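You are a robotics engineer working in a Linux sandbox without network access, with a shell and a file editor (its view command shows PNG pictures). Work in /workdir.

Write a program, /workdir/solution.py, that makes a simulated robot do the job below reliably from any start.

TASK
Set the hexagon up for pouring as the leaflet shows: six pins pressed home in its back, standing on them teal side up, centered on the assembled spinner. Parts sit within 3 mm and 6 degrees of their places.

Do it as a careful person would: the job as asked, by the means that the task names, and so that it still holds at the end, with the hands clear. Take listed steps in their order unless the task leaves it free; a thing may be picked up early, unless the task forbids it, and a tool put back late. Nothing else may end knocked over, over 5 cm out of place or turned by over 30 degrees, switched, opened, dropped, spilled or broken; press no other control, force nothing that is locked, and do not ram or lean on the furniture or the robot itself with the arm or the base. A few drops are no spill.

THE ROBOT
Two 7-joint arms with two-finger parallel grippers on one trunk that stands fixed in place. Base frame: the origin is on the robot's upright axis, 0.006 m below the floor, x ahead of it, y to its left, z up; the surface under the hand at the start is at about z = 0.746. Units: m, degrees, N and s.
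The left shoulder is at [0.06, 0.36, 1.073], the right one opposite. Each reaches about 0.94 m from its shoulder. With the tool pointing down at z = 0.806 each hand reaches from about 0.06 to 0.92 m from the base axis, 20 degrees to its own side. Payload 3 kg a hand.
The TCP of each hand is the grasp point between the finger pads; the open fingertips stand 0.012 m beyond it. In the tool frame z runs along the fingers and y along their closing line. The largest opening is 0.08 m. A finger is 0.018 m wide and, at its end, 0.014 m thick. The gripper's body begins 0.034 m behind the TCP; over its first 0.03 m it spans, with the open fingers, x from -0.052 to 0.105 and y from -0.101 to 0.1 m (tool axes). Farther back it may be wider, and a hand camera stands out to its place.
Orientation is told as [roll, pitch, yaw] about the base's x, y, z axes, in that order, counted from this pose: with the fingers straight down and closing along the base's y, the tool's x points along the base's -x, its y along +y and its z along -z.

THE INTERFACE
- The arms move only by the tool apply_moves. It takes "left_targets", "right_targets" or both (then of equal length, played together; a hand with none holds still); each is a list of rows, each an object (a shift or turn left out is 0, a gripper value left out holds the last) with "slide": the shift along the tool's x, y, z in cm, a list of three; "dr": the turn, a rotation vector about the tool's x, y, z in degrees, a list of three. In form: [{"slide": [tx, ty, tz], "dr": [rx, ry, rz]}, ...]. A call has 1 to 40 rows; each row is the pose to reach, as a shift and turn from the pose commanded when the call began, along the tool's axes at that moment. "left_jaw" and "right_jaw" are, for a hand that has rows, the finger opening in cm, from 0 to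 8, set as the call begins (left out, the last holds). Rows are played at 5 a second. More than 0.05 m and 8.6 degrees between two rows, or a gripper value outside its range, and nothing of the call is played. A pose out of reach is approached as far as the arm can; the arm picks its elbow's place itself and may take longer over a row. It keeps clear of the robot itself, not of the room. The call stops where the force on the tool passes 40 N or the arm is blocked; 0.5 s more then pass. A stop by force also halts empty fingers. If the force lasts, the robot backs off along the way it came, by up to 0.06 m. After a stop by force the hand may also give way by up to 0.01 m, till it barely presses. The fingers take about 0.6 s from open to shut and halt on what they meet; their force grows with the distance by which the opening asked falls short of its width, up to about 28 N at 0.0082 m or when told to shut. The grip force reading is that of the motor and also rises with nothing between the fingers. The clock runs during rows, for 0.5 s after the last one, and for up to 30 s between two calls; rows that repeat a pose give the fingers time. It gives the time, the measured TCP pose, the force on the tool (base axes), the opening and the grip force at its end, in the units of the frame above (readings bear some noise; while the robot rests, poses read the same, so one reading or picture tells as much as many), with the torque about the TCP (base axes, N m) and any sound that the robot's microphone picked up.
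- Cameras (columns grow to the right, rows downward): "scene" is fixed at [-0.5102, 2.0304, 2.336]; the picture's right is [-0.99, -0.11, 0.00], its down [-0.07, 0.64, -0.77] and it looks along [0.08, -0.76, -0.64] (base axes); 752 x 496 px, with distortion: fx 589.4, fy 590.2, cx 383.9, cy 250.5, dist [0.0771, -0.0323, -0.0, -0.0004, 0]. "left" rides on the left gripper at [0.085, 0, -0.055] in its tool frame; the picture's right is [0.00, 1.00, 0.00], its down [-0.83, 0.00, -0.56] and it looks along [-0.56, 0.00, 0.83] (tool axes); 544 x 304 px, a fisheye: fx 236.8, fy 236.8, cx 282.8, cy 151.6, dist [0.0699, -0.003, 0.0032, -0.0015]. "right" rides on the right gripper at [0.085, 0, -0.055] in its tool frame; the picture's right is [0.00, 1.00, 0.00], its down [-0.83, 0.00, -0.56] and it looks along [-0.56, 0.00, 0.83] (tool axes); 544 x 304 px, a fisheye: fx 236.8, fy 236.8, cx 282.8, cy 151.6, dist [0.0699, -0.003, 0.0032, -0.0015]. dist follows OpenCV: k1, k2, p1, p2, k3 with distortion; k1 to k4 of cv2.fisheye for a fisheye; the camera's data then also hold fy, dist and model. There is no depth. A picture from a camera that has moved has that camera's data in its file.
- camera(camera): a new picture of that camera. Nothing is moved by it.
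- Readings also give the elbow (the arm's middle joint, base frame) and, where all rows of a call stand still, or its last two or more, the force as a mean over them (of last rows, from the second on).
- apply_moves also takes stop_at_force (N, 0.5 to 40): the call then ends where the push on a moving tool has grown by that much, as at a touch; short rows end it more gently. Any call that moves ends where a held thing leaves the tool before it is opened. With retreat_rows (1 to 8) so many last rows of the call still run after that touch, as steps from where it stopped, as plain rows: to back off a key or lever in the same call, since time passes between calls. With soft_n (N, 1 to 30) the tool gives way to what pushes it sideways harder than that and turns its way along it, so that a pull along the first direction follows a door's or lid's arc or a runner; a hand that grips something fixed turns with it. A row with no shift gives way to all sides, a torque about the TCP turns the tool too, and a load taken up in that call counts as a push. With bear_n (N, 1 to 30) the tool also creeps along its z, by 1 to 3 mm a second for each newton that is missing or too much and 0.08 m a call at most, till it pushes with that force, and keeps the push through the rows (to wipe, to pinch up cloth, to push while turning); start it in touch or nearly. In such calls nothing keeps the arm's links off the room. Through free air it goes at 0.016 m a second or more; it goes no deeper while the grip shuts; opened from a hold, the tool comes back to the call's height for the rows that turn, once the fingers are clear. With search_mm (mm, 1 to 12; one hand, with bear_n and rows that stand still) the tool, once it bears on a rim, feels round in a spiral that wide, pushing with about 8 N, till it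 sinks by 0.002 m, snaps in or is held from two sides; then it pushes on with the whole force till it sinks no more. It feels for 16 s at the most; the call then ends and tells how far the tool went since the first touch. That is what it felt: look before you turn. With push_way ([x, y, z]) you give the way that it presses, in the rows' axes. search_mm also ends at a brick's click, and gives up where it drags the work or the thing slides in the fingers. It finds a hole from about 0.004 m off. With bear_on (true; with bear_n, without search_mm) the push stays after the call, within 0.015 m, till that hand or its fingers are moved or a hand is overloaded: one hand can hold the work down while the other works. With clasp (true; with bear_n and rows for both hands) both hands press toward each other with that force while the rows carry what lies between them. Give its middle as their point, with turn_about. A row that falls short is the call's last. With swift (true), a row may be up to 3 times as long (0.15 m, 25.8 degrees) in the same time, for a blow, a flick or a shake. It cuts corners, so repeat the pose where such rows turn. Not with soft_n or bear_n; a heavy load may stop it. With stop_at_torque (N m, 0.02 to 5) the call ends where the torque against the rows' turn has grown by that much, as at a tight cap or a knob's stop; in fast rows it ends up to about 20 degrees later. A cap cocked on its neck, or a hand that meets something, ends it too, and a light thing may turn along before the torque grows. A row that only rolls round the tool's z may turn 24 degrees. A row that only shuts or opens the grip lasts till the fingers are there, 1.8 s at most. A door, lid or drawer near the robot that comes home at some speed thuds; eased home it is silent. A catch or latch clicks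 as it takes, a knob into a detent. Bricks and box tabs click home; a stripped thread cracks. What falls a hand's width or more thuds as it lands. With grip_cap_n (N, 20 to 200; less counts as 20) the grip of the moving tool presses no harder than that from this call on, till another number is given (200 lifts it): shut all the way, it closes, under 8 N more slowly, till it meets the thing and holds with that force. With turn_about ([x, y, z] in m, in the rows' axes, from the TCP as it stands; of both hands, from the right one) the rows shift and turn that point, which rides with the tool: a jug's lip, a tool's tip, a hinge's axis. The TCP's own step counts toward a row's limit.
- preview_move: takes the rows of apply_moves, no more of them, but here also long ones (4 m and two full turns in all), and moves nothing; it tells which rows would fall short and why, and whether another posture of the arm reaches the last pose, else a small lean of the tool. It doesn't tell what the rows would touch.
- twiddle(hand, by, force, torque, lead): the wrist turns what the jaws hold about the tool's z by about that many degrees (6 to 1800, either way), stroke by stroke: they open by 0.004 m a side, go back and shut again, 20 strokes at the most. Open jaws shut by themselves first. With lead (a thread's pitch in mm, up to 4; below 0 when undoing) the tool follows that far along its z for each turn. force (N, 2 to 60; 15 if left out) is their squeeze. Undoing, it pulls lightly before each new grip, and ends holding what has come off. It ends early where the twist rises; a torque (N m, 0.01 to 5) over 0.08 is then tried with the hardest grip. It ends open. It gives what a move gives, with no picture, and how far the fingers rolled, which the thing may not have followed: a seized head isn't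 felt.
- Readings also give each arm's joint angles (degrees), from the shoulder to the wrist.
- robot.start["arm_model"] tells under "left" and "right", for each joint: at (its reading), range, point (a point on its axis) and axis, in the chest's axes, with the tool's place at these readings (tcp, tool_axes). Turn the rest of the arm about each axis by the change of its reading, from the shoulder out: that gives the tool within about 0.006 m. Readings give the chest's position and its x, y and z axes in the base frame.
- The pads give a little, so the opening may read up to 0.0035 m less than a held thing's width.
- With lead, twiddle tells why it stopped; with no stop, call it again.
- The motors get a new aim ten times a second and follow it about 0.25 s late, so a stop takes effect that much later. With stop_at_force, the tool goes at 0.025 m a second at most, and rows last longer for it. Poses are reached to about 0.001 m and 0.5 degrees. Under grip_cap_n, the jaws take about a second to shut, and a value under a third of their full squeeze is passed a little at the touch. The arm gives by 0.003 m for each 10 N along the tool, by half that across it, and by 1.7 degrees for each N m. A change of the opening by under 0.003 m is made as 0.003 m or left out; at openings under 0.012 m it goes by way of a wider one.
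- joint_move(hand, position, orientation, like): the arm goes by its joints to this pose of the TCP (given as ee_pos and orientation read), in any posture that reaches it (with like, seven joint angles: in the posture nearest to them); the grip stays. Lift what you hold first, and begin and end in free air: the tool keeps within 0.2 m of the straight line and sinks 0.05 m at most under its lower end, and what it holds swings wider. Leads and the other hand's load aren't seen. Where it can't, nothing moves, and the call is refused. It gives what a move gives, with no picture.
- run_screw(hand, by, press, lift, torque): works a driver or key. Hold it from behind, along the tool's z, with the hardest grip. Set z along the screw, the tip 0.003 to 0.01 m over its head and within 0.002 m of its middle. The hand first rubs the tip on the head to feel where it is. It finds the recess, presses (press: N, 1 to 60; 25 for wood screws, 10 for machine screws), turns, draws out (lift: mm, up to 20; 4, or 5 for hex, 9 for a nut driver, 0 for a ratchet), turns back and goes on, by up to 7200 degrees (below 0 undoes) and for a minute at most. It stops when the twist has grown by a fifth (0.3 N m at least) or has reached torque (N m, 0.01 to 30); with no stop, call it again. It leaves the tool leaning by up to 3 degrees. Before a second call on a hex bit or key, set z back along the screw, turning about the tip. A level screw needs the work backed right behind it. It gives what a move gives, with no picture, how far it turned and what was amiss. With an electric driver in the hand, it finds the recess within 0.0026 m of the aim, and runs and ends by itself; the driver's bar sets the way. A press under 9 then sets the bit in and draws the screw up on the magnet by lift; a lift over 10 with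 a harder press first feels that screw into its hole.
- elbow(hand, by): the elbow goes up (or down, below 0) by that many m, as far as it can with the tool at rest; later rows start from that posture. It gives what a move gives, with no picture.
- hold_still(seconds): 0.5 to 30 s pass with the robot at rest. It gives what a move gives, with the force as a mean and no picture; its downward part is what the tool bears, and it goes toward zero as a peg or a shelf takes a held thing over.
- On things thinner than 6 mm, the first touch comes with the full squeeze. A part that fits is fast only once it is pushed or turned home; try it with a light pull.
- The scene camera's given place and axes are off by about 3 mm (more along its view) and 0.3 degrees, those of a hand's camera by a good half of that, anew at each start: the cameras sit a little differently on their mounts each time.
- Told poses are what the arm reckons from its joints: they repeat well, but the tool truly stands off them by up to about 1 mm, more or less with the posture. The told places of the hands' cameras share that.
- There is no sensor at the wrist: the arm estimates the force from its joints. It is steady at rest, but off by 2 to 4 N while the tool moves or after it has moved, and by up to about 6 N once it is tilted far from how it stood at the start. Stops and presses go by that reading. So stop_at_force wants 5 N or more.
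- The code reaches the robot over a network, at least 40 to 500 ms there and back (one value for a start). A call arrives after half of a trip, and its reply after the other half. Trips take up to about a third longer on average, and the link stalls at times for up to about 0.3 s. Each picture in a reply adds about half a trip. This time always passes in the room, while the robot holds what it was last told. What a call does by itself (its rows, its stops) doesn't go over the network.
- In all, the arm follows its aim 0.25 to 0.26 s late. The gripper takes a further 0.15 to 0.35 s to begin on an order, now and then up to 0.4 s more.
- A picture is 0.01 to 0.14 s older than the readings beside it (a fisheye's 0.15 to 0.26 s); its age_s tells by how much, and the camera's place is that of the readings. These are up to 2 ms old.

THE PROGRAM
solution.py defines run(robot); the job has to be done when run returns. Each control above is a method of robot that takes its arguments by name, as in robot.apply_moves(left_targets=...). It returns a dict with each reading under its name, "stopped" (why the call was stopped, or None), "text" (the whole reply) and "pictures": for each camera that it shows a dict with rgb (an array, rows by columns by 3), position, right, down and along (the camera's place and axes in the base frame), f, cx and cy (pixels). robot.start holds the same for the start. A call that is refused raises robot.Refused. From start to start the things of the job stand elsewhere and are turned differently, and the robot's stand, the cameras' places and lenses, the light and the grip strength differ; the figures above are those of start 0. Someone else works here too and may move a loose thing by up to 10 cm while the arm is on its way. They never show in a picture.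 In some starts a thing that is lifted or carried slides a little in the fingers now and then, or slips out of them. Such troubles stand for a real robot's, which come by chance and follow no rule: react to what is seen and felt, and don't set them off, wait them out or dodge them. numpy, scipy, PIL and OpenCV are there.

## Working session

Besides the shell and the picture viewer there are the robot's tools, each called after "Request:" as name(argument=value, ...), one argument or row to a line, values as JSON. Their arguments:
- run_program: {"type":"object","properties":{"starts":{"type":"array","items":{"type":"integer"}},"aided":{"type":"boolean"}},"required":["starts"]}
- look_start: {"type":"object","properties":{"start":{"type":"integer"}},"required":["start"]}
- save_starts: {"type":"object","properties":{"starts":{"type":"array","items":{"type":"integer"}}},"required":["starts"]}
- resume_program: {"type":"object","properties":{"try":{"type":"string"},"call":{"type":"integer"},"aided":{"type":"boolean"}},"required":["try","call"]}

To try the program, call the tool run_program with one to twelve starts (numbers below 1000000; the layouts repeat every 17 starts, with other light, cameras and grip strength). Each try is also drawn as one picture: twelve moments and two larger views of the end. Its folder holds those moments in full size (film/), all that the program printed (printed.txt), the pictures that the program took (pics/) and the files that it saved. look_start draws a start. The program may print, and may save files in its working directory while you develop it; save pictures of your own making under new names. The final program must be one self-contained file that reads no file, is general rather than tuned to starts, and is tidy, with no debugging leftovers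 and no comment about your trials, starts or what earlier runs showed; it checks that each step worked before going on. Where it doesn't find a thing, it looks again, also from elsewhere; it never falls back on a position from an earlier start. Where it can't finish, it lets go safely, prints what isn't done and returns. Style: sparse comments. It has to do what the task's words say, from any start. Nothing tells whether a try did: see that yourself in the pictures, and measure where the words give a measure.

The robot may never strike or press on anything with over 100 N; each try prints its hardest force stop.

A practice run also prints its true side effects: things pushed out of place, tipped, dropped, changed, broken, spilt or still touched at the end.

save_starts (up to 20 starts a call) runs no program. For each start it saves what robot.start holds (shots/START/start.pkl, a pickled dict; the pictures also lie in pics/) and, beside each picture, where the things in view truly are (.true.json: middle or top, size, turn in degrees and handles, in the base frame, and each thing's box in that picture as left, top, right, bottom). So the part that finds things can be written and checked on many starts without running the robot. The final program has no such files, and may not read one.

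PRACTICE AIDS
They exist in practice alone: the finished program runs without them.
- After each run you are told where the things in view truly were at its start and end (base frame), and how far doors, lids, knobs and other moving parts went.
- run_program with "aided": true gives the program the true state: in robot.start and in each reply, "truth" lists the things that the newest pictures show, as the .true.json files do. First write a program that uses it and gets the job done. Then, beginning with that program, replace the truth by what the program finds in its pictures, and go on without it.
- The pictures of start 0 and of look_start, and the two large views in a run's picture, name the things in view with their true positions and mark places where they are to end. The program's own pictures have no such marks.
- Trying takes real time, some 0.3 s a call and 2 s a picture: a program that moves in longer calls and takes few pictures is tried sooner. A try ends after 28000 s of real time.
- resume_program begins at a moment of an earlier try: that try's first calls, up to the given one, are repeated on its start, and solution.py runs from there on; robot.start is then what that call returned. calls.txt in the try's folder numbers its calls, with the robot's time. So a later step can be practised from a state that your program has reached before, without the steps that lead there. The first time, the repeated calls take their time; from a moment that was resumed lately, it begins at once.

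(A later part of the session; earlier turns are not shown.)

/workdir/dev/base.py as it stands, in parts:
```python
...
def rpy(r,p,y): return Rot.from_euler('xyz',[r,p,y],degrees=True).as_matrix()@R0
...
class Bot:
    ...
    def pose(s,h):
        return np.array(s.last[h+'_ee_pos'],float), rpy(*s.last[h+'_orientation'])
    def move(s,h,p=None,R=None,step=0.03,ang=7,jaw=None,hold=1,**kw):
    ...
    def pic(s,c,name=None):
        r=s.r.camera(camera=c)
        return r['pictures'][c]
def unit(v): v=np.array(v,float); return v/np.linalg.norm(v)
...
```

View /workdir/m.png

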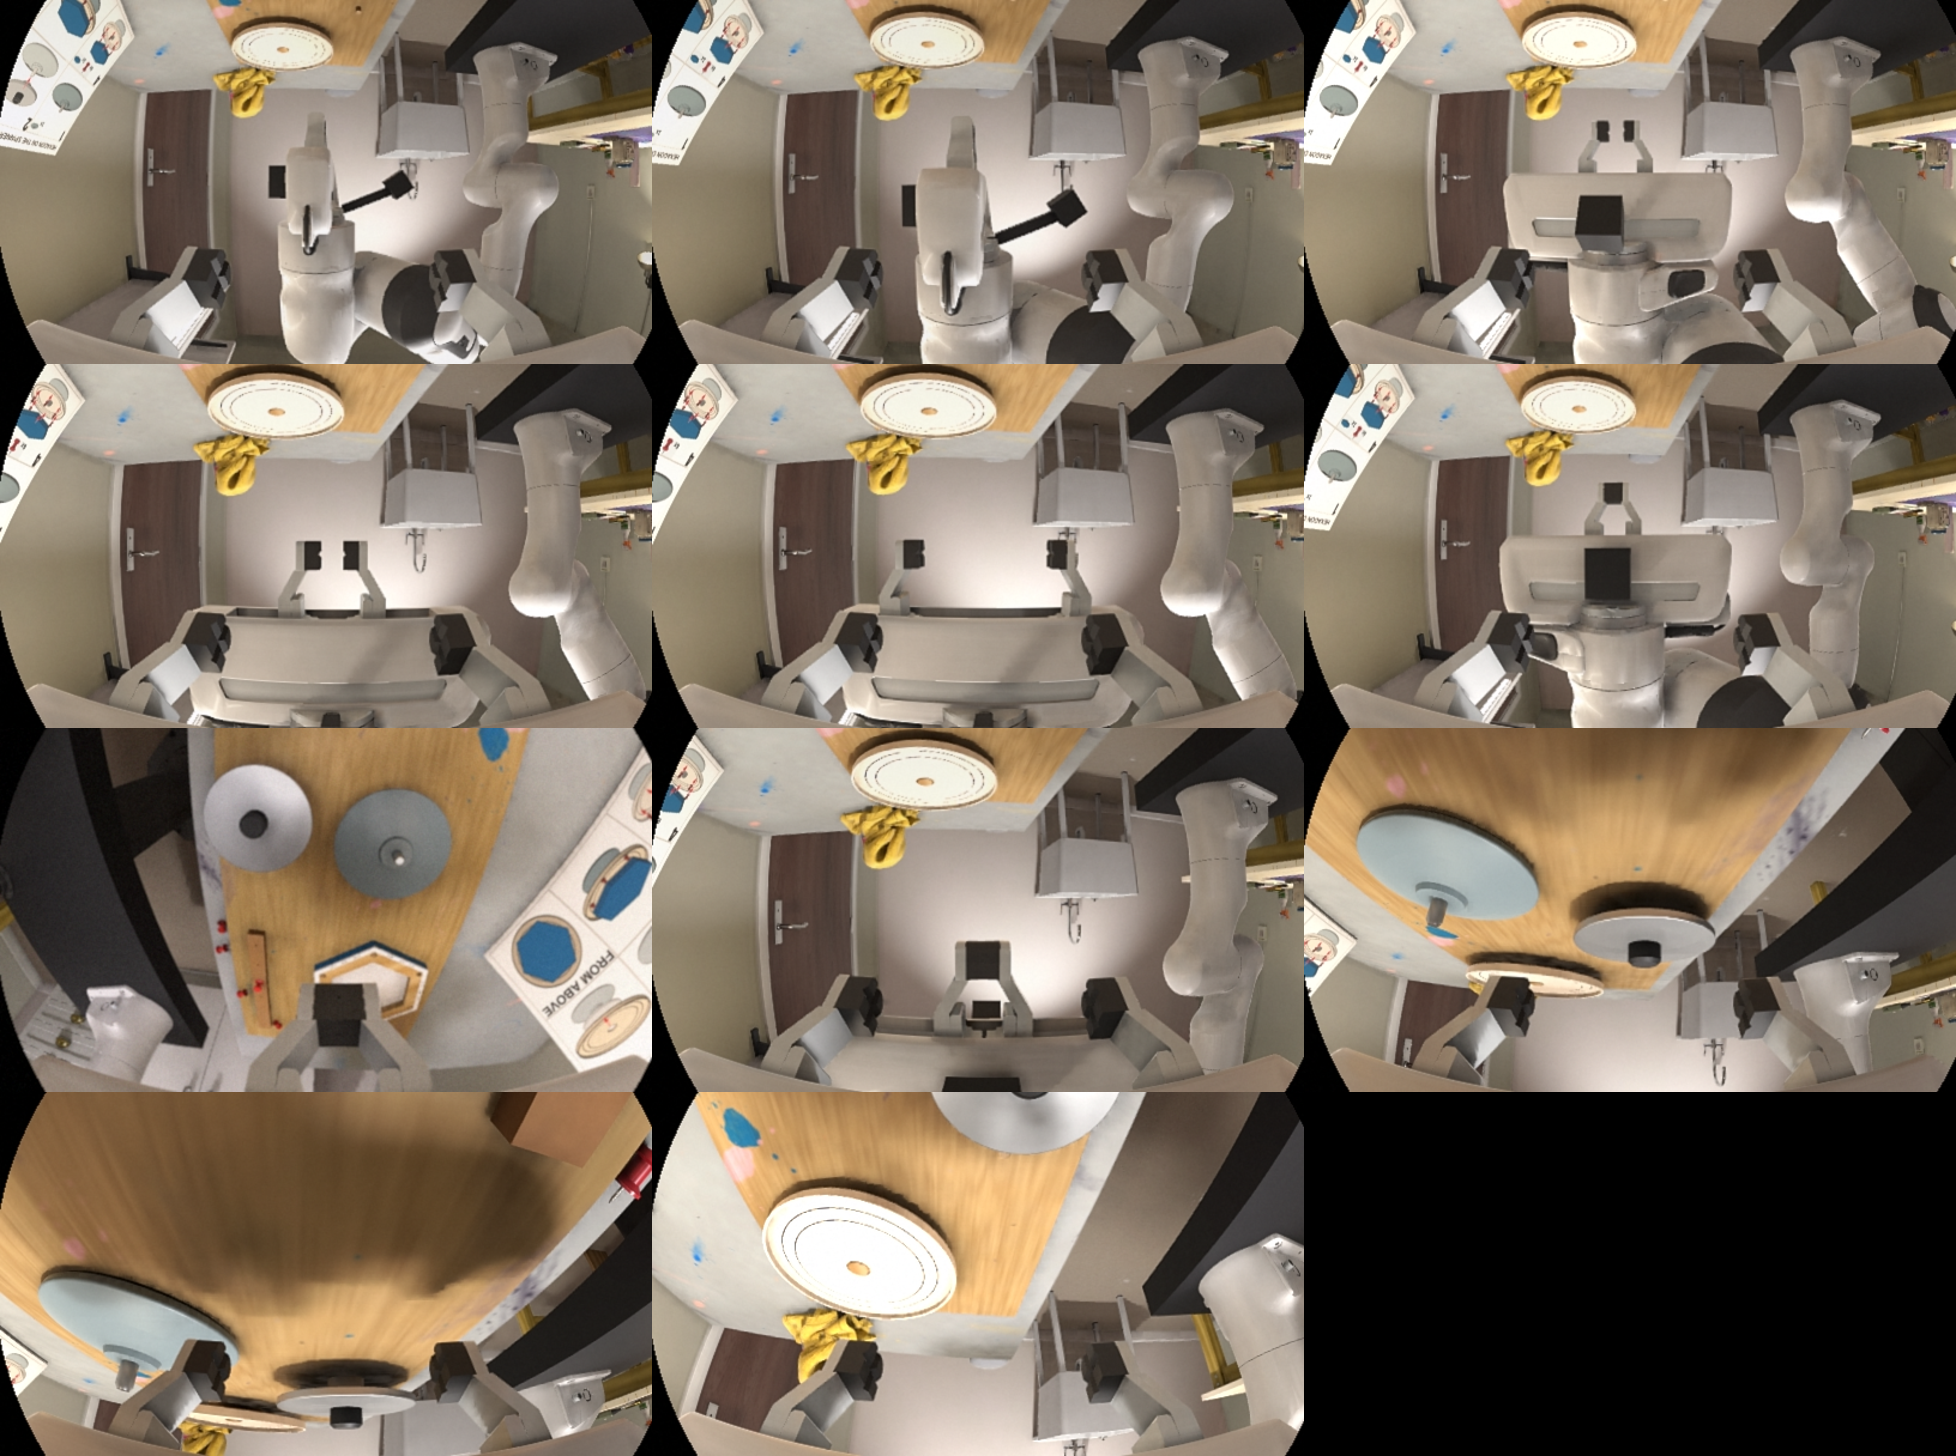

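```bash
cd /workdir; cat > dev/tools.py <<'E'
import json,numpy as np,cv2,sys
sys.path.insert(0,'/workdir/dev')
from base import *
def load(f):
    f=f[:-4] if f.endswith('.png') else f
    d=json.load(open(f+'.json')); d={k:(np.array(v) if isinstance(v,list) else v) for k,v in d.items()}
    d['rgb']=cv2.imread(f+'.png')[:,:,::-1].copy(); return d
def ortho(pic,c,u,v,w,h,res,grid=None,proj=project):
    # plane through c, u to the right, v downward
    a=(np.arange(int(w/res))+.5)*res-w/2; bb=(np.arange(int(h/res))+.5)*res-h/2
    A,B=np.meshgrid(a,bb); P=np.array(c)+A[...,None]*np.array(u)+B[...,None]*np.array(v)
    uv=proj(pic,P.reshape(-1,3)).reshape(*A.shape,2).astype(np.float32)
    im=cv2.remap(pic['rgb'],uv[...,0],uv[...,1],cv2.INTER_CUBIC)
    if grid:
        o=im.copy()
        for k in range(-50,51):
            x=int((k*grid+w/2)/res); y=int((k*grid+h/2)/res); col=(255,255,0) if k==0 else ((0,255,0) if k%5==0 else (0,200,255))
            cv2.line(o,(x,0),(x,9999),col,1); cv2.line(o,(0,y),(9999,y),col,1)
        im=cv2.addWeighted(im,.7,o,.3,0)
    return im
def save(f,im): cv2.imwrite(f,np.ascontiguousarray(im[:,:,::-1]))
E
python3 - <<'E'
import sys; sys.path.insert(0,'/workdir/dev')
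from tools import *
P='runs/004_start0/pics/'
a=ortho(load(P+'006_right'),[0.5,0.05,1.05],[1,0,0],[0,0,-1],0.26,0.2,0.0003,0.01)
b=ortho(load(P+'009_right'),[0.5,0.05,1.05],[1,0,0],[0,0,-1],0.26,0.2,0.0003,0.01)
c=ortho(load(P+'011_right'),[0.5,0.05-0.009,1.01],[1,0,0],[0,0,-1],0.26/3,0.2/3,0.0001,0.005)
d=ortho(load(P+'021_right'),[0.5,0.05-0.009,1.01],[1,0,0],[0,0,-1],0.26/3,0.2/3,0.0001,0.005)
save('m.png',np.vstack([np.hstack([a,b]),np.hstack([c,d])]))
E
```

```text
(no output)
```

View /workdir/m.png

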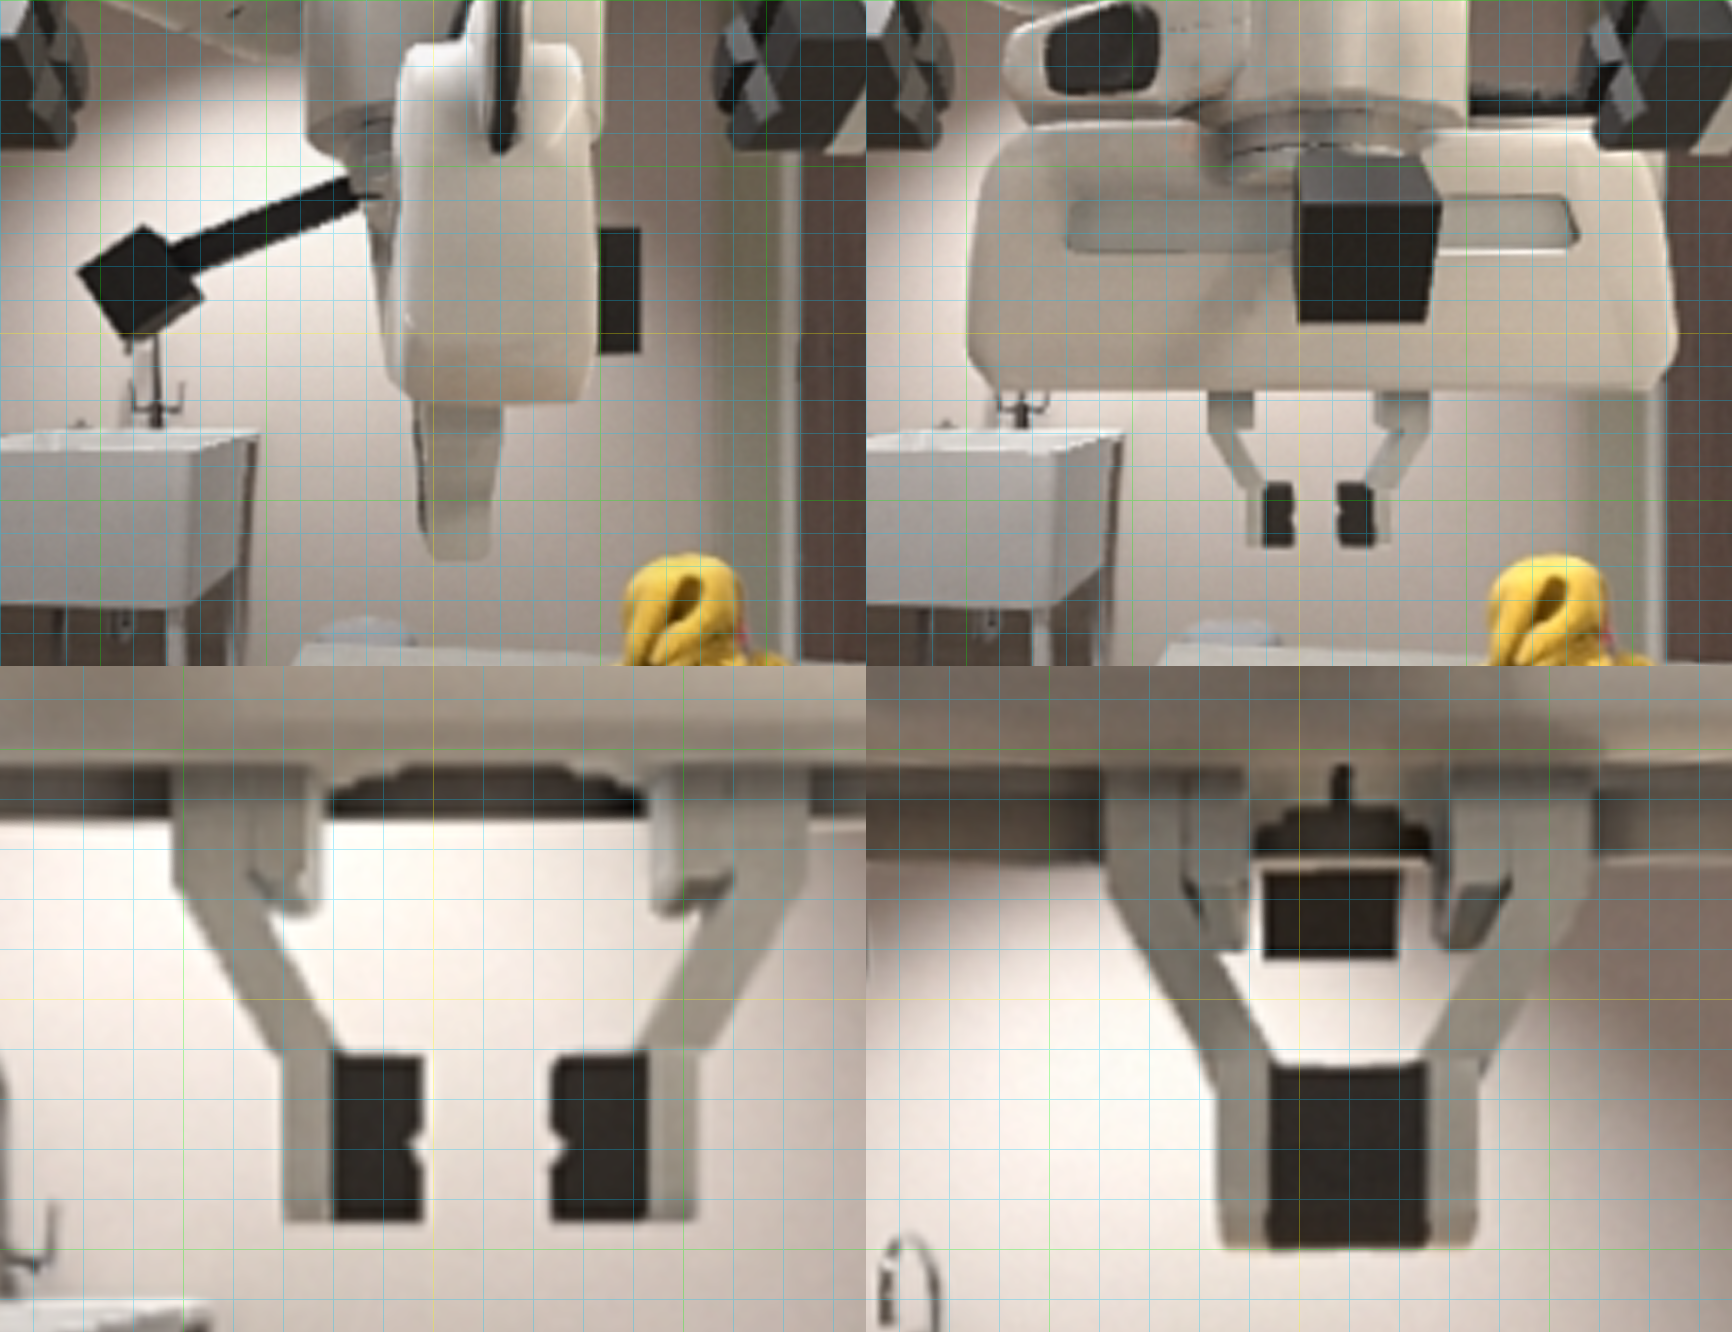

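```bash
cd /workdir; python3 - <<'E'
import sys; sys.path.insert(0,'/workdir/dev')
from tools import *
P='runs/003_start0/pics/'; Q='runs/004_start0/pics/'
a=ortho(load(P+'019_right'),[0.549,-0.219,0.7705],[0,-1,0],[-1,0,0],0.21,0.2,0.00033,0.01)
b=ortho(load(P+'021_right'),[0.341,-0.234,0.761],[0,-1,0],[-1,0,0],0.21/5,0.2/5,0.00033/5,0.005)
c=ortho(load(P+'016_left'),[0.599,0.313,0.776],[0,-1,0],[-1,0,0],0.21*1.2,0.2*1.2,0.00033*1.2,0.01)
d=ortho(load(Q+'028_right'),[0.431,0.117,0.775],[1,0,0],[0,0,-1],0.21*.7,0.2*.7,0.00033*.7,0.01)
e=ortho(load(Q+'028_right'),[0.563,0.016,0.775],unit([0.146,-0.123,0]),[0,0,-1],0.21*.7,0.2*.7,0.00033*.7,0.01)
f=ortho(load(P+'019_right'),[0.549-0.072,-0.219-0.041,0.7705],[0,-1,0],[-1,0,0],0.21/5,0.2/5,0.00033/5,0.005)
S=lambda x:x[:600,:630]
save('m.png',np.vstack([np.hstack([S(a),S(b),S(c)]),np.hstack([S(d),S(e),S(f)])]))
E
```

```text
(no output)
```

View /workdir/m.png

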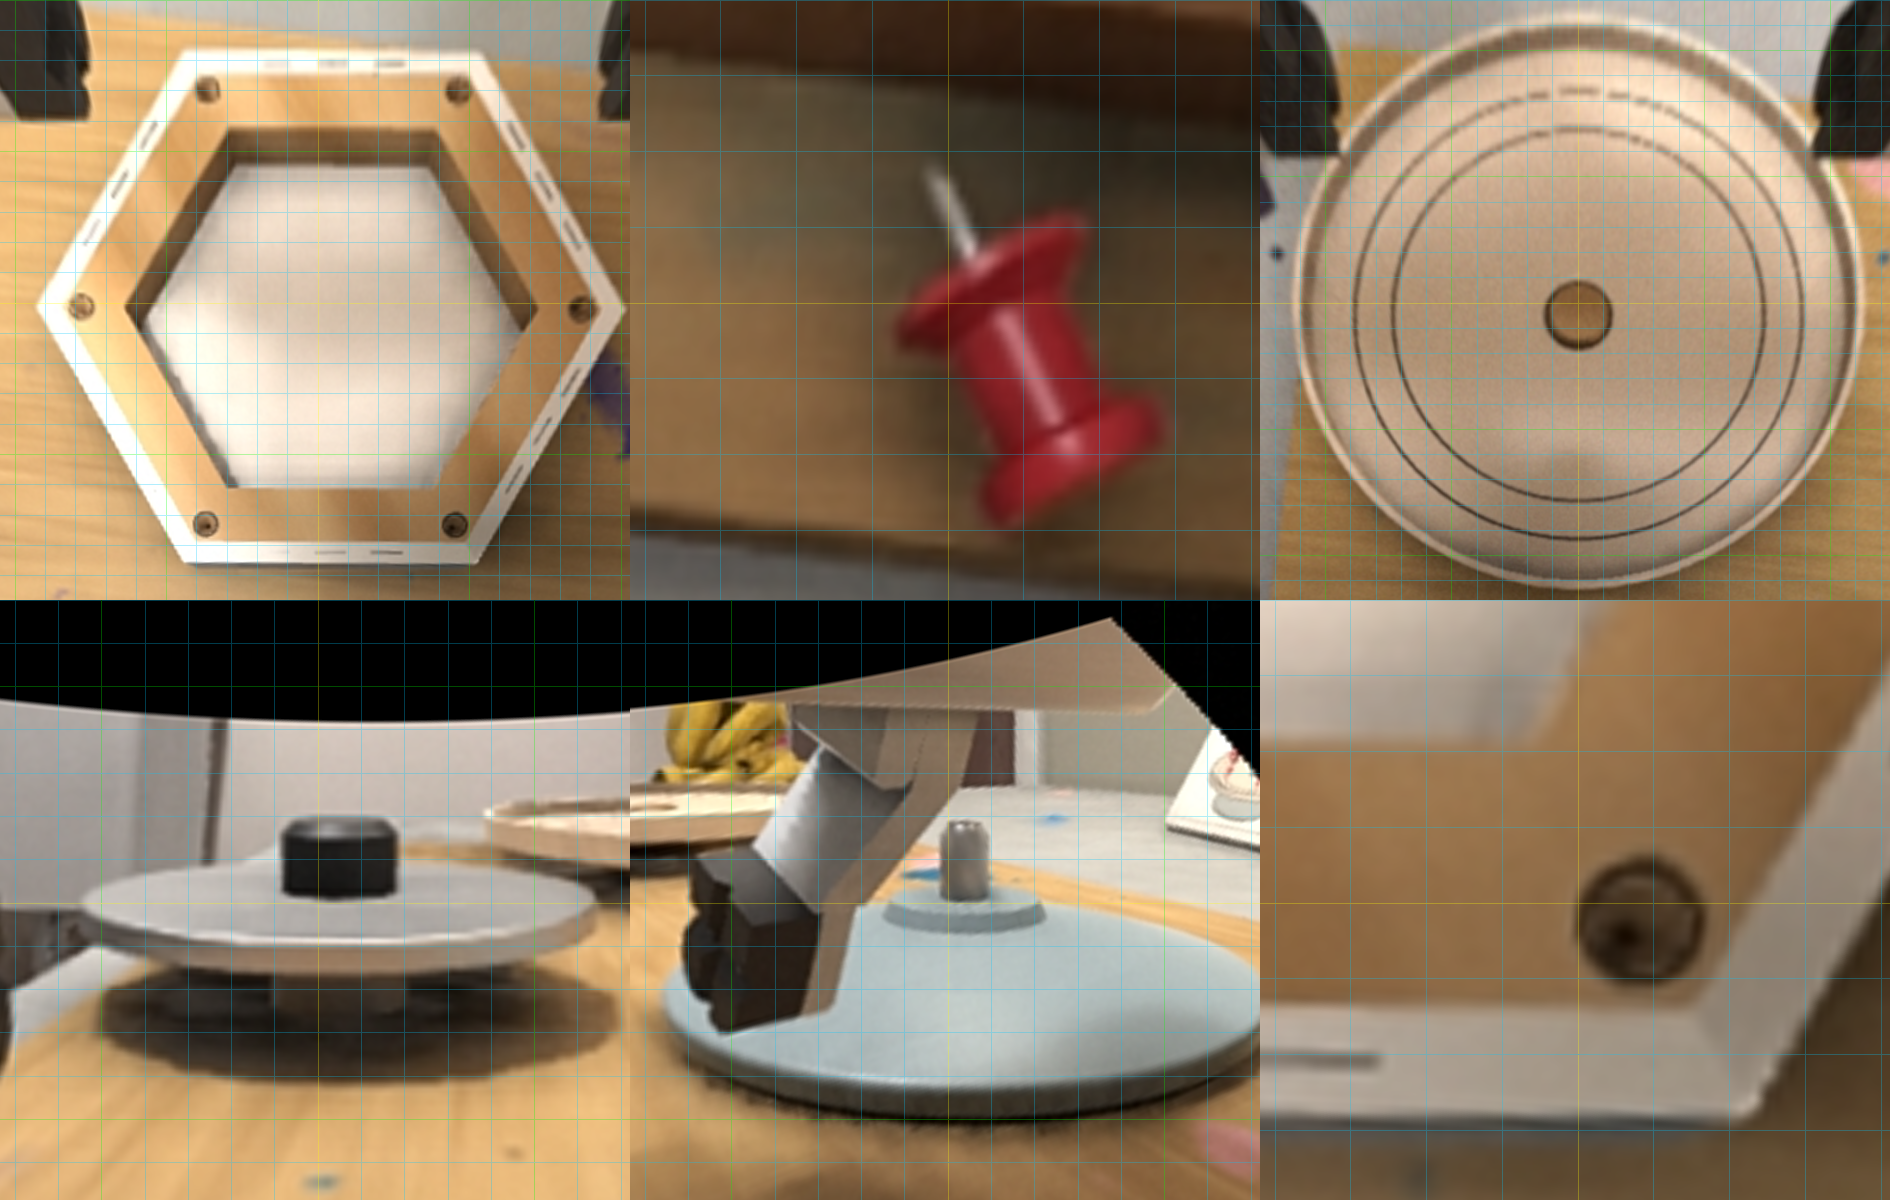

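```bash
cd /workdir; cat >> dev/base.py <<'E'
def tr(b,name,near=None):
    L=[t for t in b.last.get('truth',[]) if name in t['name'] and 'centre' in t]
    if near is not None: L.sort(key=lambda t:np.linalg.norm(np.array(t['centre'])-near))
    if L: print('   TRUTH',name,L[0]['centre'],L[0].get('yaw'),L[0].get('tilt'),L[0].get('foot_top_z')); return L[0]
def look(b,h):
    r=b.r.camera(camera=h)
    if 'truth' in r: b.last=dict(b.last,truth=r['truth'])
    return r['pictures'][h]
def rel(b,h,d,n=1,hold=1,jaw=None,**kw):
    p,R=b.pose(h); s=R.T@np.array(d,float)*100
    rows=[{'slide':list(s*k/n),'dr':[0,0,0]} for k in range(1,n+1)]; rows+=[rows[-1]]*hold
    a={h+'_targets':rows}
    if jaw is not None: a[h+'_jaw']=jaw*100
    b.last=r=b.r.apply_moves(**a,**kw)
    extra=[l for l in r['text'].split('\n') if not l.startswith(('left','right','time','chest'))]
    print('rel',h,np.round(d,4),'->',r[h+'_ee_pos'],r[h+'_orientation'],'F',r[h+'_wrist_force'],'T',r[h+'_ft_torque'],'op',r[h+'_opening'],r[h+'_gripper_force'],r['stopped'],r['time'],extra)
    return r
E
cat > dev/ex3.py <<'E'
def run(robot):
    b=Bot(robot); D=rpy(0,0,0)
    b.move('left',[0.5,0.35,1.0],D)
    b.move('right',[0.376,-0.2,0.83],D,jaw=0.03); look(b,'right'); t=tr(b,'pin',[0.376,-0.2,0.77])
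    b.move('right',[0.376,-0.2,0.780],D,step=0.015)
    rel(b,'right',[0,0,0],hold=5,jaw=0); look(b,'right')
    for k in range(5): rel(b,'right',[0,0,0.002])
    rel(b,'right',[0,0,0.04],n=3); look(b,'right'); tr(b,'pin',b.pose('right')[0])
    t=tr(b,'hexagon'); c=np.array(t['centre']); a=np.radians(t['yaw'])
    H=c+0.083*np.array([np.cos(a),np.sin(a),0])
    b.move('right',[H[0],H[1],0.82],D); look(b,'right')
    b.move('right',[H[0],H[1],0.797],D,step=0.01); look(b,'right'); tr(b,'pin',b.pose('right')[0])
    for k in range(18):
        r=rel(b,'right',[0,0,-0.001],hold=2)
        if k%3==2: look(b,'right'); tr(b,'pin',b.pose('right')[0])
        if r['right_wrist_force'][2]>28: break
    rel(b,'right',[0,0,0.004],n=2)
    rel(b,'right',[0,0,0],hold=5,jaw=0.03)
    rel(b,'right',[0,0,0.05],n=3); look(b,'right'); tr(b,'pin',H); tr(b,'hexagon')
    b.move('right',[0.5,-0.35,1.0],D)
    # disc
    look(b,'left'); b.move('left',[0.42,0.08,0.9],D); look(b,'left'); t=tr(b,'disc'); f=tr(b,'foot'); c=t['centre']; fc=f['centre']
    b.move('left',[c[0],c[1],0.83],D,jaw=0.05); look(b,'left'); t=tr(b,'disc'); c=t['centre']
    b.move('left',[c[0],c[1],0.83],D,jaw=0.05)
    b.move('left',[c[0],c[1],0.795],D,step=0.01)
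    rel(b,'left',[0,0,0],hold=5,jaw=0)
    rel(b,'left',[0,0,0.06],n=5,hold=4); look(b,'left'); tr(b,'disc')
    b.move('left',[fc[0],fc[1],0.85],D); look(b,'left'); tr(b,'disc')
    b.move('left',[fc[0],fc[1],0.84],D)
    rel(b,'left',[0,0,-0.03],n=10,stop_at_force=6); look(b,'left'); tr(b,'disc')
    rel(b,'left',[0,0,-0.002],n=1,hold=2); look(b,'left'); tr(b,'disc')
    rel(b,'left',[0,0,0],hold=5,jaw=0.05)
    rel(b,'left',[0,0,0.08],n=4); look(b,'left'); tr(b,'disc'); tr(b,'foot')
    # platter
    b.move('left',[0.56,0.3,0.92],D); look(b,'left'); t=tr(b,'platter'); c=t['centre']
    b.move('left',[c[0],c[1]+0.109,0.83],D,jaw=0.025)
    rel(b,'left',[0,0,-0.05],n=10,stop_at_force=5)
    rel(b,'left',[0,0,0.0015],n=1); look(b,'left'); tr(b,'platter')
    rel(b,'left',[0,0,0],hold=6,jaw=0)
    rel(b,'left',[0,0,0.02],n=5,hold=4); look(b,'left'); tr(b,'platter')
    rel(b,'left',[0,0,0.05],n=8,hold=4); look(b,'left'); tr(b,'platter')
    b.last=robot.hold_still(seconds=5); print(b.last['left_wrist_force'],b.last['left_ft_torque']); look(b,'left'); tr(b,'platter'); look(b,'scene')
E
cat dev/base.py dev/ex3.py > solution.py
```

```text
(no output)
```

Request:
run_program(
  starts=[0],
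  aided=true,
)

```text
start 0: the program ran to its end; ended at 96 s after 80 calls; force stops 0; side effects: spin platter is still touched; spin platter does not stay where it was left; picture: runs/005_start0/film.png
truly, at the start (base frame, m): spinner foot middle [0.563, 0.016, 0.774], turned -97.0 degrees; small turntable disc middle [0.417, 0.054, 0.775], turned 82.0 degrees; round drip platter middle [0.599, 0.313, 0.775], turned -97.0 degrees; small hexagon panel middle [0.549, -0.219, 0.762], turned -150.0 degrees; jumbo pin middle [0.337, -0.095, 0.753], turned 180.0 degrees; jumbo pin middle [0.328, -0.141, 0.753], turned -95.0 degrees; jumbo pin middle [0.376, -0.2, 0.769], turned 83.0 degrees; jumbo pin middle [0.341, -0.234, 0.761], turned 128.0 degrees; jumbo pin middle [0.383, -0.323, 0.761], turned -145.0 degrees; jumbo pin middle [0.414, -0.373, 0.761], turned -145.0 degrees; spinner kit board middle [0.524, 0.021, 0.761], turned -97.0 degrees; spinner leaflet middle [0.91, -0.017, 0.879], turned -117.0 degrees
truly, at the end (base frame, m): spinner foot middle [0.563, 0.016, 0.774], turned -97.0 degrees; small turntable disc middle [0.563, 0.016, 0.798], turned 82.0 degrees; round drip platter middle [0.598, 0.315, 0.831], turned -98.0 degrees; small hexagon panel middle [0.549, -0.219, 0.762], turned -150.0 degrees; jumbo pin middle [0.337, -0.095, 0.753], turned 180.0 degrees; jumbo pin middle [0.328, -0.141, 0.753], turned -82.0 degrees; jumbo pin middle [0.477, -0.261, 0.774], turned 82.0 degrees; jumbo pin middle [0.341, -0.234, 0.761], turned 128.0 degrees; jumbo pin middle [0.383, -0.323, 0.761], turned -145.0 degrees; jumbo pin middle [0.414, -0.373, 0.761], turned -145.0 degrees; rumpled yellow t-shirt middle [0.765, 0.547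, 0.783], its own corners (two of the hem, then the upper outer ends) [[0.775, 0.626, 0.748], [0.777, 0.553, 0.748], [0.668, 0.511, 0.748], [0.854, 0.592, 0.748]], the middle of its top edge [0.743, 0.467, 0.751], 19% lying open; cell oil box middle [0.81, 0.516, 0.512], turned -97.0 degrees; spinner kit board middle [0.524, 0.021, 0.761], turned -97.0 degrees; order board middle [0.848, 0.447, 0.49], turned -97.0 degrees
, 0.851]
move left [0.563 0.016 0.84 ] -> [0.5635 0.0155 0.8399] [-0.4, 0.3, 0.1] F [-0.9, -1.2, -3.4] op 0.0265 None t 65.3
rel left [ 0.    0.   -0.03] -> [0.5637, 0.0159, 0.8181] [-0.3, 0.3, 0.1] F [0.3, 1.0, -3.8] T [-0.01, 0.16, 0.23] op 0.0265 28.0 stopped in row 10 (left hand): the force on the tool changed by as much as was asked; the commanded pose now lies on the row's line, as far along as the tool got 67.9 ["stopped in row 10 (left hand): the force on the tool changed by as much as was asked; the commanded pose now lies on the row's line, as far along as the tool got"]
   TRUTH disc [0.563, 0.016, 0.798] 82.0 1 [0.777, 0.82]
rel left [ 0.     0.    -0.002] -> [0.5638, 0.0159, 0.818] [-0.3, 0.2, 0.2] F [-0.3, 1.2, -0.2] T [0.05, 0.13, 0.25] op 0.0265 28.8 None 69.2 []
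   TRUTH disc [0.563, 0.016, 0.798] 82.0 1 [0.777, 0.82]
rel left [0 0 0] -> [0.5637, 0.0159, 0.816] [-0.3, 0.1, 0.2] F [0.6, -0.1, -2.8] T [0.13, 0.24, 0.21] op 0.0503 0.0 None 71.6 []
rel left [0.   0.   0.08] -> [0.5635, 0.0156, 0.8959] [-0.3, 0.1, 0.2] F [-0.2, -1.7, -2.7] T [0.15, 0.13, 0.05] op 0.0503 0.2 None 73.2 []
   TRUTH disc [0.563, 0.016, 0.798] 82.0 0 [0.777, 0.819]
   TRUTH foot [0.563, 0.016, 0.774] -97.0 0 [0.754, 0.795]
move left [0.56 0.3  0.92] -> [0.5603 0.3    0.9205] [0.0, 0.1, 0.1] F [0.4, -2.1, -0.2] op 0.0503 None t 76.2
   TRUTH platter [0.599, 0.313, 0.775] -97.0 0 [0.77, 0.781]
move left [0.599 0.422 0.83 ] -> [0.5999 0.422  0.8305] [-0.1, -0.1, -0.4] F [1.4, -1.4, -1.2] op 0.0254 None t 78.3
rel left [ 0.    0.   -0.05] -> [0.6, 0.4221, 0.7813] [-0.1, -0.2, -0.4] F [0.4, -1.4, -0.6] T [0.09, 0.13, 0.26] op 0.0254 0.1 None 81.1 []
rel left [0.     0.     0.0015] -> [0.6, 0.422, 0.7828] [-0.1, -0.1, -0.4] F [0.4, -1.8, -0.5] T [0.09, 0.13, 0.15] op 0.0254 0.0 None 82.2 []
   TRUTH platter [0.599, 0.314, 0.778] -97.0 4 [0.764, 0.792]
rel left [0 0 0] -> [0.6004, 0.4216, 0.7831] [-0.1, -0.1, -0.3] F [2.2, -2.9, 0.6] T [0.08, 0.22, 0.16] op 0.002 27.6 None 84.8 []
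rel left [0.   0.   0.02] -> [0.5998, 0.4214, 0.8014] [0.4, -0.1, -0.4] F [-1.3, 0.1, -3.4] T [0.15, -0.15, 0.01] op 0.002 27.8 None 87.2 []
   TRUTH platter [0.597, 0.314, 0.782] -98.0 4 [0.767, 0.796]
rel left [0.   0.   0.05] -> [0.6003, 0.4225, 0.8521] [0.3, -0.2, -0.4] F [1.8, 0.5, -3.5] T [0.04, 0.3, 0.07] op 0.002 28.2 None 90.3 []
   TRUTH platter [0.598, 0.315, 0.832] -98.0 4 [0.817, 0.847]
[1.6, 0.6, -3.5] [0.04, 0.28, 0.07]
   TRUTH platter [0.598, 0.315, 0.831] -98.0 5 [0.814, 0.847]
```

```bash
cd /workdir; head -62 runs/005_start0/printed.txt | cut -c1-230
```

```text
move left [0.5  0.35 1.  ] -> [0.5003 0.3501 1.0002] [0.0, 0.0, 0.0] F [0.6, -1.3, -1.1] op 0.08 None t 2.4
move right [ 0.376 -0.2    0.83 ] -> [ 0.3756 -0.1994  0.8298] [0.0, 0.1, 0.0] F [1.3, -1.9, 1.0] op 0.0296 None t 5.2
   TRUTH pin [0.376, -0.2, 0.769] 83.0 0 [0.757, 0.781]
move right [ 0.376 -0.2    0.78 ] -> [ 0.3763 -0.2007  0.78  ] [0.0, 0.1, 0.0] F [-0.5, -1.8, -0.4] op 0.0296 None t 7.0
rel right [0 0 0] -> [0.3763, -0.2003, 0.78] [0.0, 0.1, 0.0] F [1.3, -0.9, 0.2] T [0.11, 0.13, -0.02] op 0.0113 28.1 None 9.2 []
rel right [0.    0.    0.002] -> [0.3766, -0.2001, 0.7819] [0.0, 0.1, 0.0] F [0.9, -1.2, -0.7] T [-0.02, 0.13, -0.09] op 0.0113 27.7 None 10.4 []
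rel right [0.    0.    0.002] -> [0.3767, -0.2001, 0.7838] [0.0, 0.1, 0.0] F [2.2, -1.1, -0.3] T [-0.1, 0.27, -0.14] op 0.0113 27.9 None 11.4 []
rel right [0.    0.    0.002] -> [0.3765, -0.2003, 0.7866] [0.0, 0.1, 0.0] F [-0.2, -2.1, -0.3] T [0.04, 0.07, -0.11] op 0.0113 28.5 None 12.4 []
rel right [0.    0.    0.002] -> [0.3766, -0.2002, 0.7878] [0.0, 0.1, 0.0] F [0.3, -2.6, -1.6] T [0.18, 0.13, -0.14] op 0.0113 27.9 None 13.4 []
rel right [0.    0.    0.002] -> [0.3764, -0.2002, 0.79] [0.0, 0.1, 0.0] F [2.4, -1.8, -1.0] T [0.14, 0.33, -0.27] op 0.0113 27.7 None 14.5 []
rel right [0.   0.   0.04] -> [0.3762, -0.2002, 0.8305] [0.1, 0.0, -0.1] F [1.8, -3.1, 0.2] T [0.29, 0.15, -0.19] op 0.0113 27.8 None 15.9 []
   TRUTH pin [0.376, -0.2, 0.82] 83.0 1 [0.808, 0.832]
   TRUTH hexagon [0.549, -0.219, 0.762] -150.0 0 [0.754, 0.771]
move right [ 0.4771 -0.2605  0.82  ] -> [ 0.4771 -0.2608  0.8198] [0.1, -0.1, 0.0] F [-0.5, -1.8, -0.8] op 0.0113 None t 17.7
move right [ 0.4771 -0.2605  0.797 ] -> [ 0.4775 -0.2608  0.7969] [0.1, -0.1, 0.0] F [-0.6, -0.5, 1.7] op 0.0113 None t 19.2
   TRUTH pin [0.477, -0.261, 0.786] 83.0 1 [0.774, 0.798]
rel right [ 0.     0.    -0.001] -> [0.4774, -0.261, 0.796] [0.1, -0.1, 0.0] F [-0.1, 0.5, 0.7] T [-0.1, 0.1, -0.01] op 0.0113 28.0 None 20.6 []
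rel right [ 0.     0.    -0.001] -> [0.4775, -0.2607, 0.7951] [0.1, -0.1, 0.0] F [1.1, -1.4, 0.3] T [0.19, 0.16, -0.06] op 0.0113 28.0 None 21.8 []
rel right [ 0.     0.    -0.001] -> [0.4775, -0.2608, 0.794] [0.1, -0.1, 0.0] F [0.5, -1.6, 0.9] T [0.1, 0.15, 0.0] op 0.0113 27.9 None 23.0 []
   TRUTH pin [0.477, -0.261, 0.783] 83.0 1 [0.771, 0.796]
rel right [ 0.     0.    -0.001] -> [0.4775, -0.2607, 0.7934] [0.1, -0.1, 0.0] F [-0.8, -1.9, 1.5] T [0.06, 0.04, 0.03] op 0.0113 28.9 None 24.5 []
rel right [ 0.     0.    -0.001] -> [0.4773, -0.2607, 0.7926] [0.1, -0.1, 0.0] F [-0.8, -1.7, 1.6] T [0.07, 0.06, 0.04] op 0.0113 27.8 None 25.8 []
rel right [ 0.     0.    -0.001] -> [0.4773, -0.2607, 0.7921] [0.1, -0.1, 0.0] F [-1.0, -1.9, 3.3] T [0.09, 0.08, 0.04] op 0.0113 27.9 None 27.0 []
   TRUTH pin [0.477, -0.261, 0.781] 83.0 1 [0.769, 0.793]
rel right [ 0.     0.    -0.001] -> [0.4774, -0.2606, 0.7914] [0.1, -0.1, 0.0] F [-0.1, -1.4, 6.3] T [0.01, 0.24, -0.01] op 0.0113 27.7 None 28.4 []
rel right [ 0.     0.    -0.001] -> [0.4774, -0.2606, 0.7912] [0.1, -0.1, 0.0] F [-0.4, -1.6, 7.7] T [0.01, 0.25, 0.0] op 0.0113 28.2 None 29.6 []
rel right [ 0.     0.    -0.001] -> [0.4777, -0.2605, 0.79] [0.1, -0.1, 0.0] F [-0.6, -1.5, 8.2] T [-0.03, 0.24, -0.02] op 0.0113 28.4 None 30.8 []
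   TRUTH pin [0.477, -0.261, 0.779] 83.0 1 [0.767, 0.792]
rel right [ 0.     0.    -0.001] -> [0.4778, -0.2605, 0.7897] [0.1, -0.1, 0.0] F [-0.6, -1.8, 9.4] T [0.0, 0.26, -0.04] op 0.0113 28.2 None 32.2 []
rel right [ 0.     0.    -0.001] -> [0.4777, -0.2604, 0.789] [0.1, -0.1, 0.0] F [-1.3, -3.1, 11.5] T [0.17, 0.2, 0.01] op 0.0113 28.3 None 33.4 []
rel right [ 0.     0.    -0.001] -> [0.4778, -0.2604, 0.7888] [0.1, -0.1, 0.0] F [-1.5, -3.2, 12.8] T [0.17, 0.21, 0.01] op 0.0113 27.4 None 34.6 []
   TRUTH pin [0.477, -0.26, 0.778] 83.0 1 [0.766, 0.79]
rel right [ 0.     0.    -0.001] -> [0.478, -0.2605, 0.7885] [0.1, -0.2, 0.0] F [0.0, -2.6, 14.4] T [0.14, 0.13, 0.0] op 0.0113 27.6 None 36.0 []
rel right [ 0.     0.    -0.001] -> [0.478, -0.2604, 0.787] [0.1, -0.2, -0.1] F [1.8, -1.0, 11.9] T [0.02, 0.15, 0.09] op 0.0113 28.2 None 37.2 []
rel right [ 0.     0.    -0.001] -> [0.4778, -0.2604, 0.7858] [0.1, -0.2, -0.1] F [0.9, -1.6, 9.6] T [0.11, 0.11, 0.02] op 0.0113 27.7 None 38.5 ['heard: snap']
   TRUTH pin [0.477, -0.26, 0.775] 82.0 1 [0.763, 0.787]
rel right [ 0.     0.    -0.001] -> [0.4777, -0.2605, 0.7854] [0.1, -0.2, -0.1] F [0.7, -1.8, 9.9] T [0.11, 0.11, 0.02] op 0.0113 28.3 None 39.8 []
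rel right [ 0.     0.    -0.001] -> [0.478, -0.2603, 0.7848] [0.0, -0.1, -0.1] F [-3.0, -0.6, 14.2] T [-0.04, 0.04, 0.0] op 0.0113 27.9 None 41.0 []
rel right [ 0.     0.    -0.001] -> [0.478, -0.2603, 0.7848] [0.1, -0.3, -0.1] F [-1.5, -0.7, 15.0] T [-0.02, 0.03, -0.01] op 0.0113 28.4 None 42.2 []
   TRUTH pin [0.477, -0.26, 0.774] 82.0 0 [0.762, 0.786]
rel right [0.    0.    0.004] -> [0.478, -0.2604, 0.7849] [0.1, -0.2, -0.1] F [0.7, 0.0, 7.3] T [-0.01, -0.01, 0.0] op 0.0113 28.1 None 43.6 []
rel right [0 0 0] -> [0.4776, -0.2607, 0.7849] [0.0, 0.0, -0.1] F [-0.3, -2.5, 0.5] T [0.18, 0.17, 0.02] op 0.0304 0.1 None 46.2 []
rel right [0.   0.   0.05] -> [0.4775, -0.2607, 0.8335] [0.0, 0.0, 0.0] F [1.1, 0.8, -1.6] T [-0.14, 0.16, -0.23] op 0.0304 0.0 None 47.6 []
   TRUTH pin [0.477, -0.261, 0.774] 82.0 0 [0.762, 0.786]
   TRUTH hexagon [0.549, -0.219, 0.762] -150.0 0 [0.754, 0.771]
move right [ 0.5  -0.35  1.  ] -> [ 0.4999 -0.3497  1.0004] [0.0, 0.0, -0.1] F [0.3, 0.1, -0.1] op 0.0304 None t 50.0
move left [0.42 0.08 0.9 ] -> [0.4191 0.0793 0.8996] [0.0, 0.0, 0.1] F [-0.2, -1.3, -1.0] op 0.08 None t 53.0
   TRUTH disc [0.417, 0.054, 0.775] 82.0 0 [0.754, 0.796]
   TRUTH foot [0.563, 0.016, 0.774] -97.0 0 [0.754, 0.795]
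move left [0.417 0.054 0.83 ] -> [0.4171 0.0548 0.8301] [0.0, 0.0, 0.1] F [0.9, -1.0, -0.6] op 0.0499 None t 54.6
   TRUTH disc [0.417, 0.054, 0.775] 82.0 0 [0.754, 0.796]
move left [0.417 0.054 0.83 ] -> [0.4172 0.0539 0.8302] [0.0, 0.0, 0.1] F [0.4, -0.1, -1.3] op 0.0499 None t 55.8
move left [0.417 0.054 0.795] -> [0.4169 0.0543 0.7945] [0.0, 0.1, -0.4] F [0.0, -1.3, -1.2] op 0.0499 None t 57.4
rel left [0 0 0] -> [0.4169, 0.0543, 0.7946] [0.1, 0.0, -0.4] F [0.1, -1.7, -1.0] T [0.12, 0.13, 0.24] op 0.0265 27.6 None 59.6 []
rel left [0.   0.   0.06] -> [0.4171, 0.0547, 0.8549] [0.0, 0.1, -0.4] F [-0.4, 1.0, -4.8] T [-0.09, 0.04, -0.07] op 0.0265 28.6 None 62.0 []
   TRUTH disc [0.417, 0.055, 0.835] 82.0 0 [0.814, 0.856]
move left [0.563 0.016 0.85 ] -> [0.563  0.0166 0.8506] [0.2, -0.2, 0.1] F [0.5, 0.6, -3.0] op 0.0265 None t 64.2
   TRUTH disc [0.563, 0.017, 0.83] 82.0 0 [0.809, 0.851]
move left [0.563 0.016 0.84 ] -> [0.5635 0.0155 0.8399] [-0.4, 0.3, 0.1] F [-0.9, -1.2, -3.4] op 0.0265 None t 65.3
rel left [ 0.    0.   -0.03] -> [0.5637, 0.0159, 0.8181] [-0.3, 0.3, 0.1] F [0.3, 1.0, -3.8] T [-0.01, 0.16, 0.23] op 0.0265 28.0 stopped in row 10 (left hand): the force on the tool changed by as much as was asked; the commanded 
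   TRUTH disc [0.563, 0.016, 0.798] 82.0 1 [0.777, 0.82]
rel left [ 0.     0.    -0.002] -> [0.5638, 0.0159, 0.818] [-0.3, 0.2, 0.2] F [-0.3, 1.2, -0.2] T [0.05, 0.13, 0.25] op 0.0265 28.8 None 69.2 []
```

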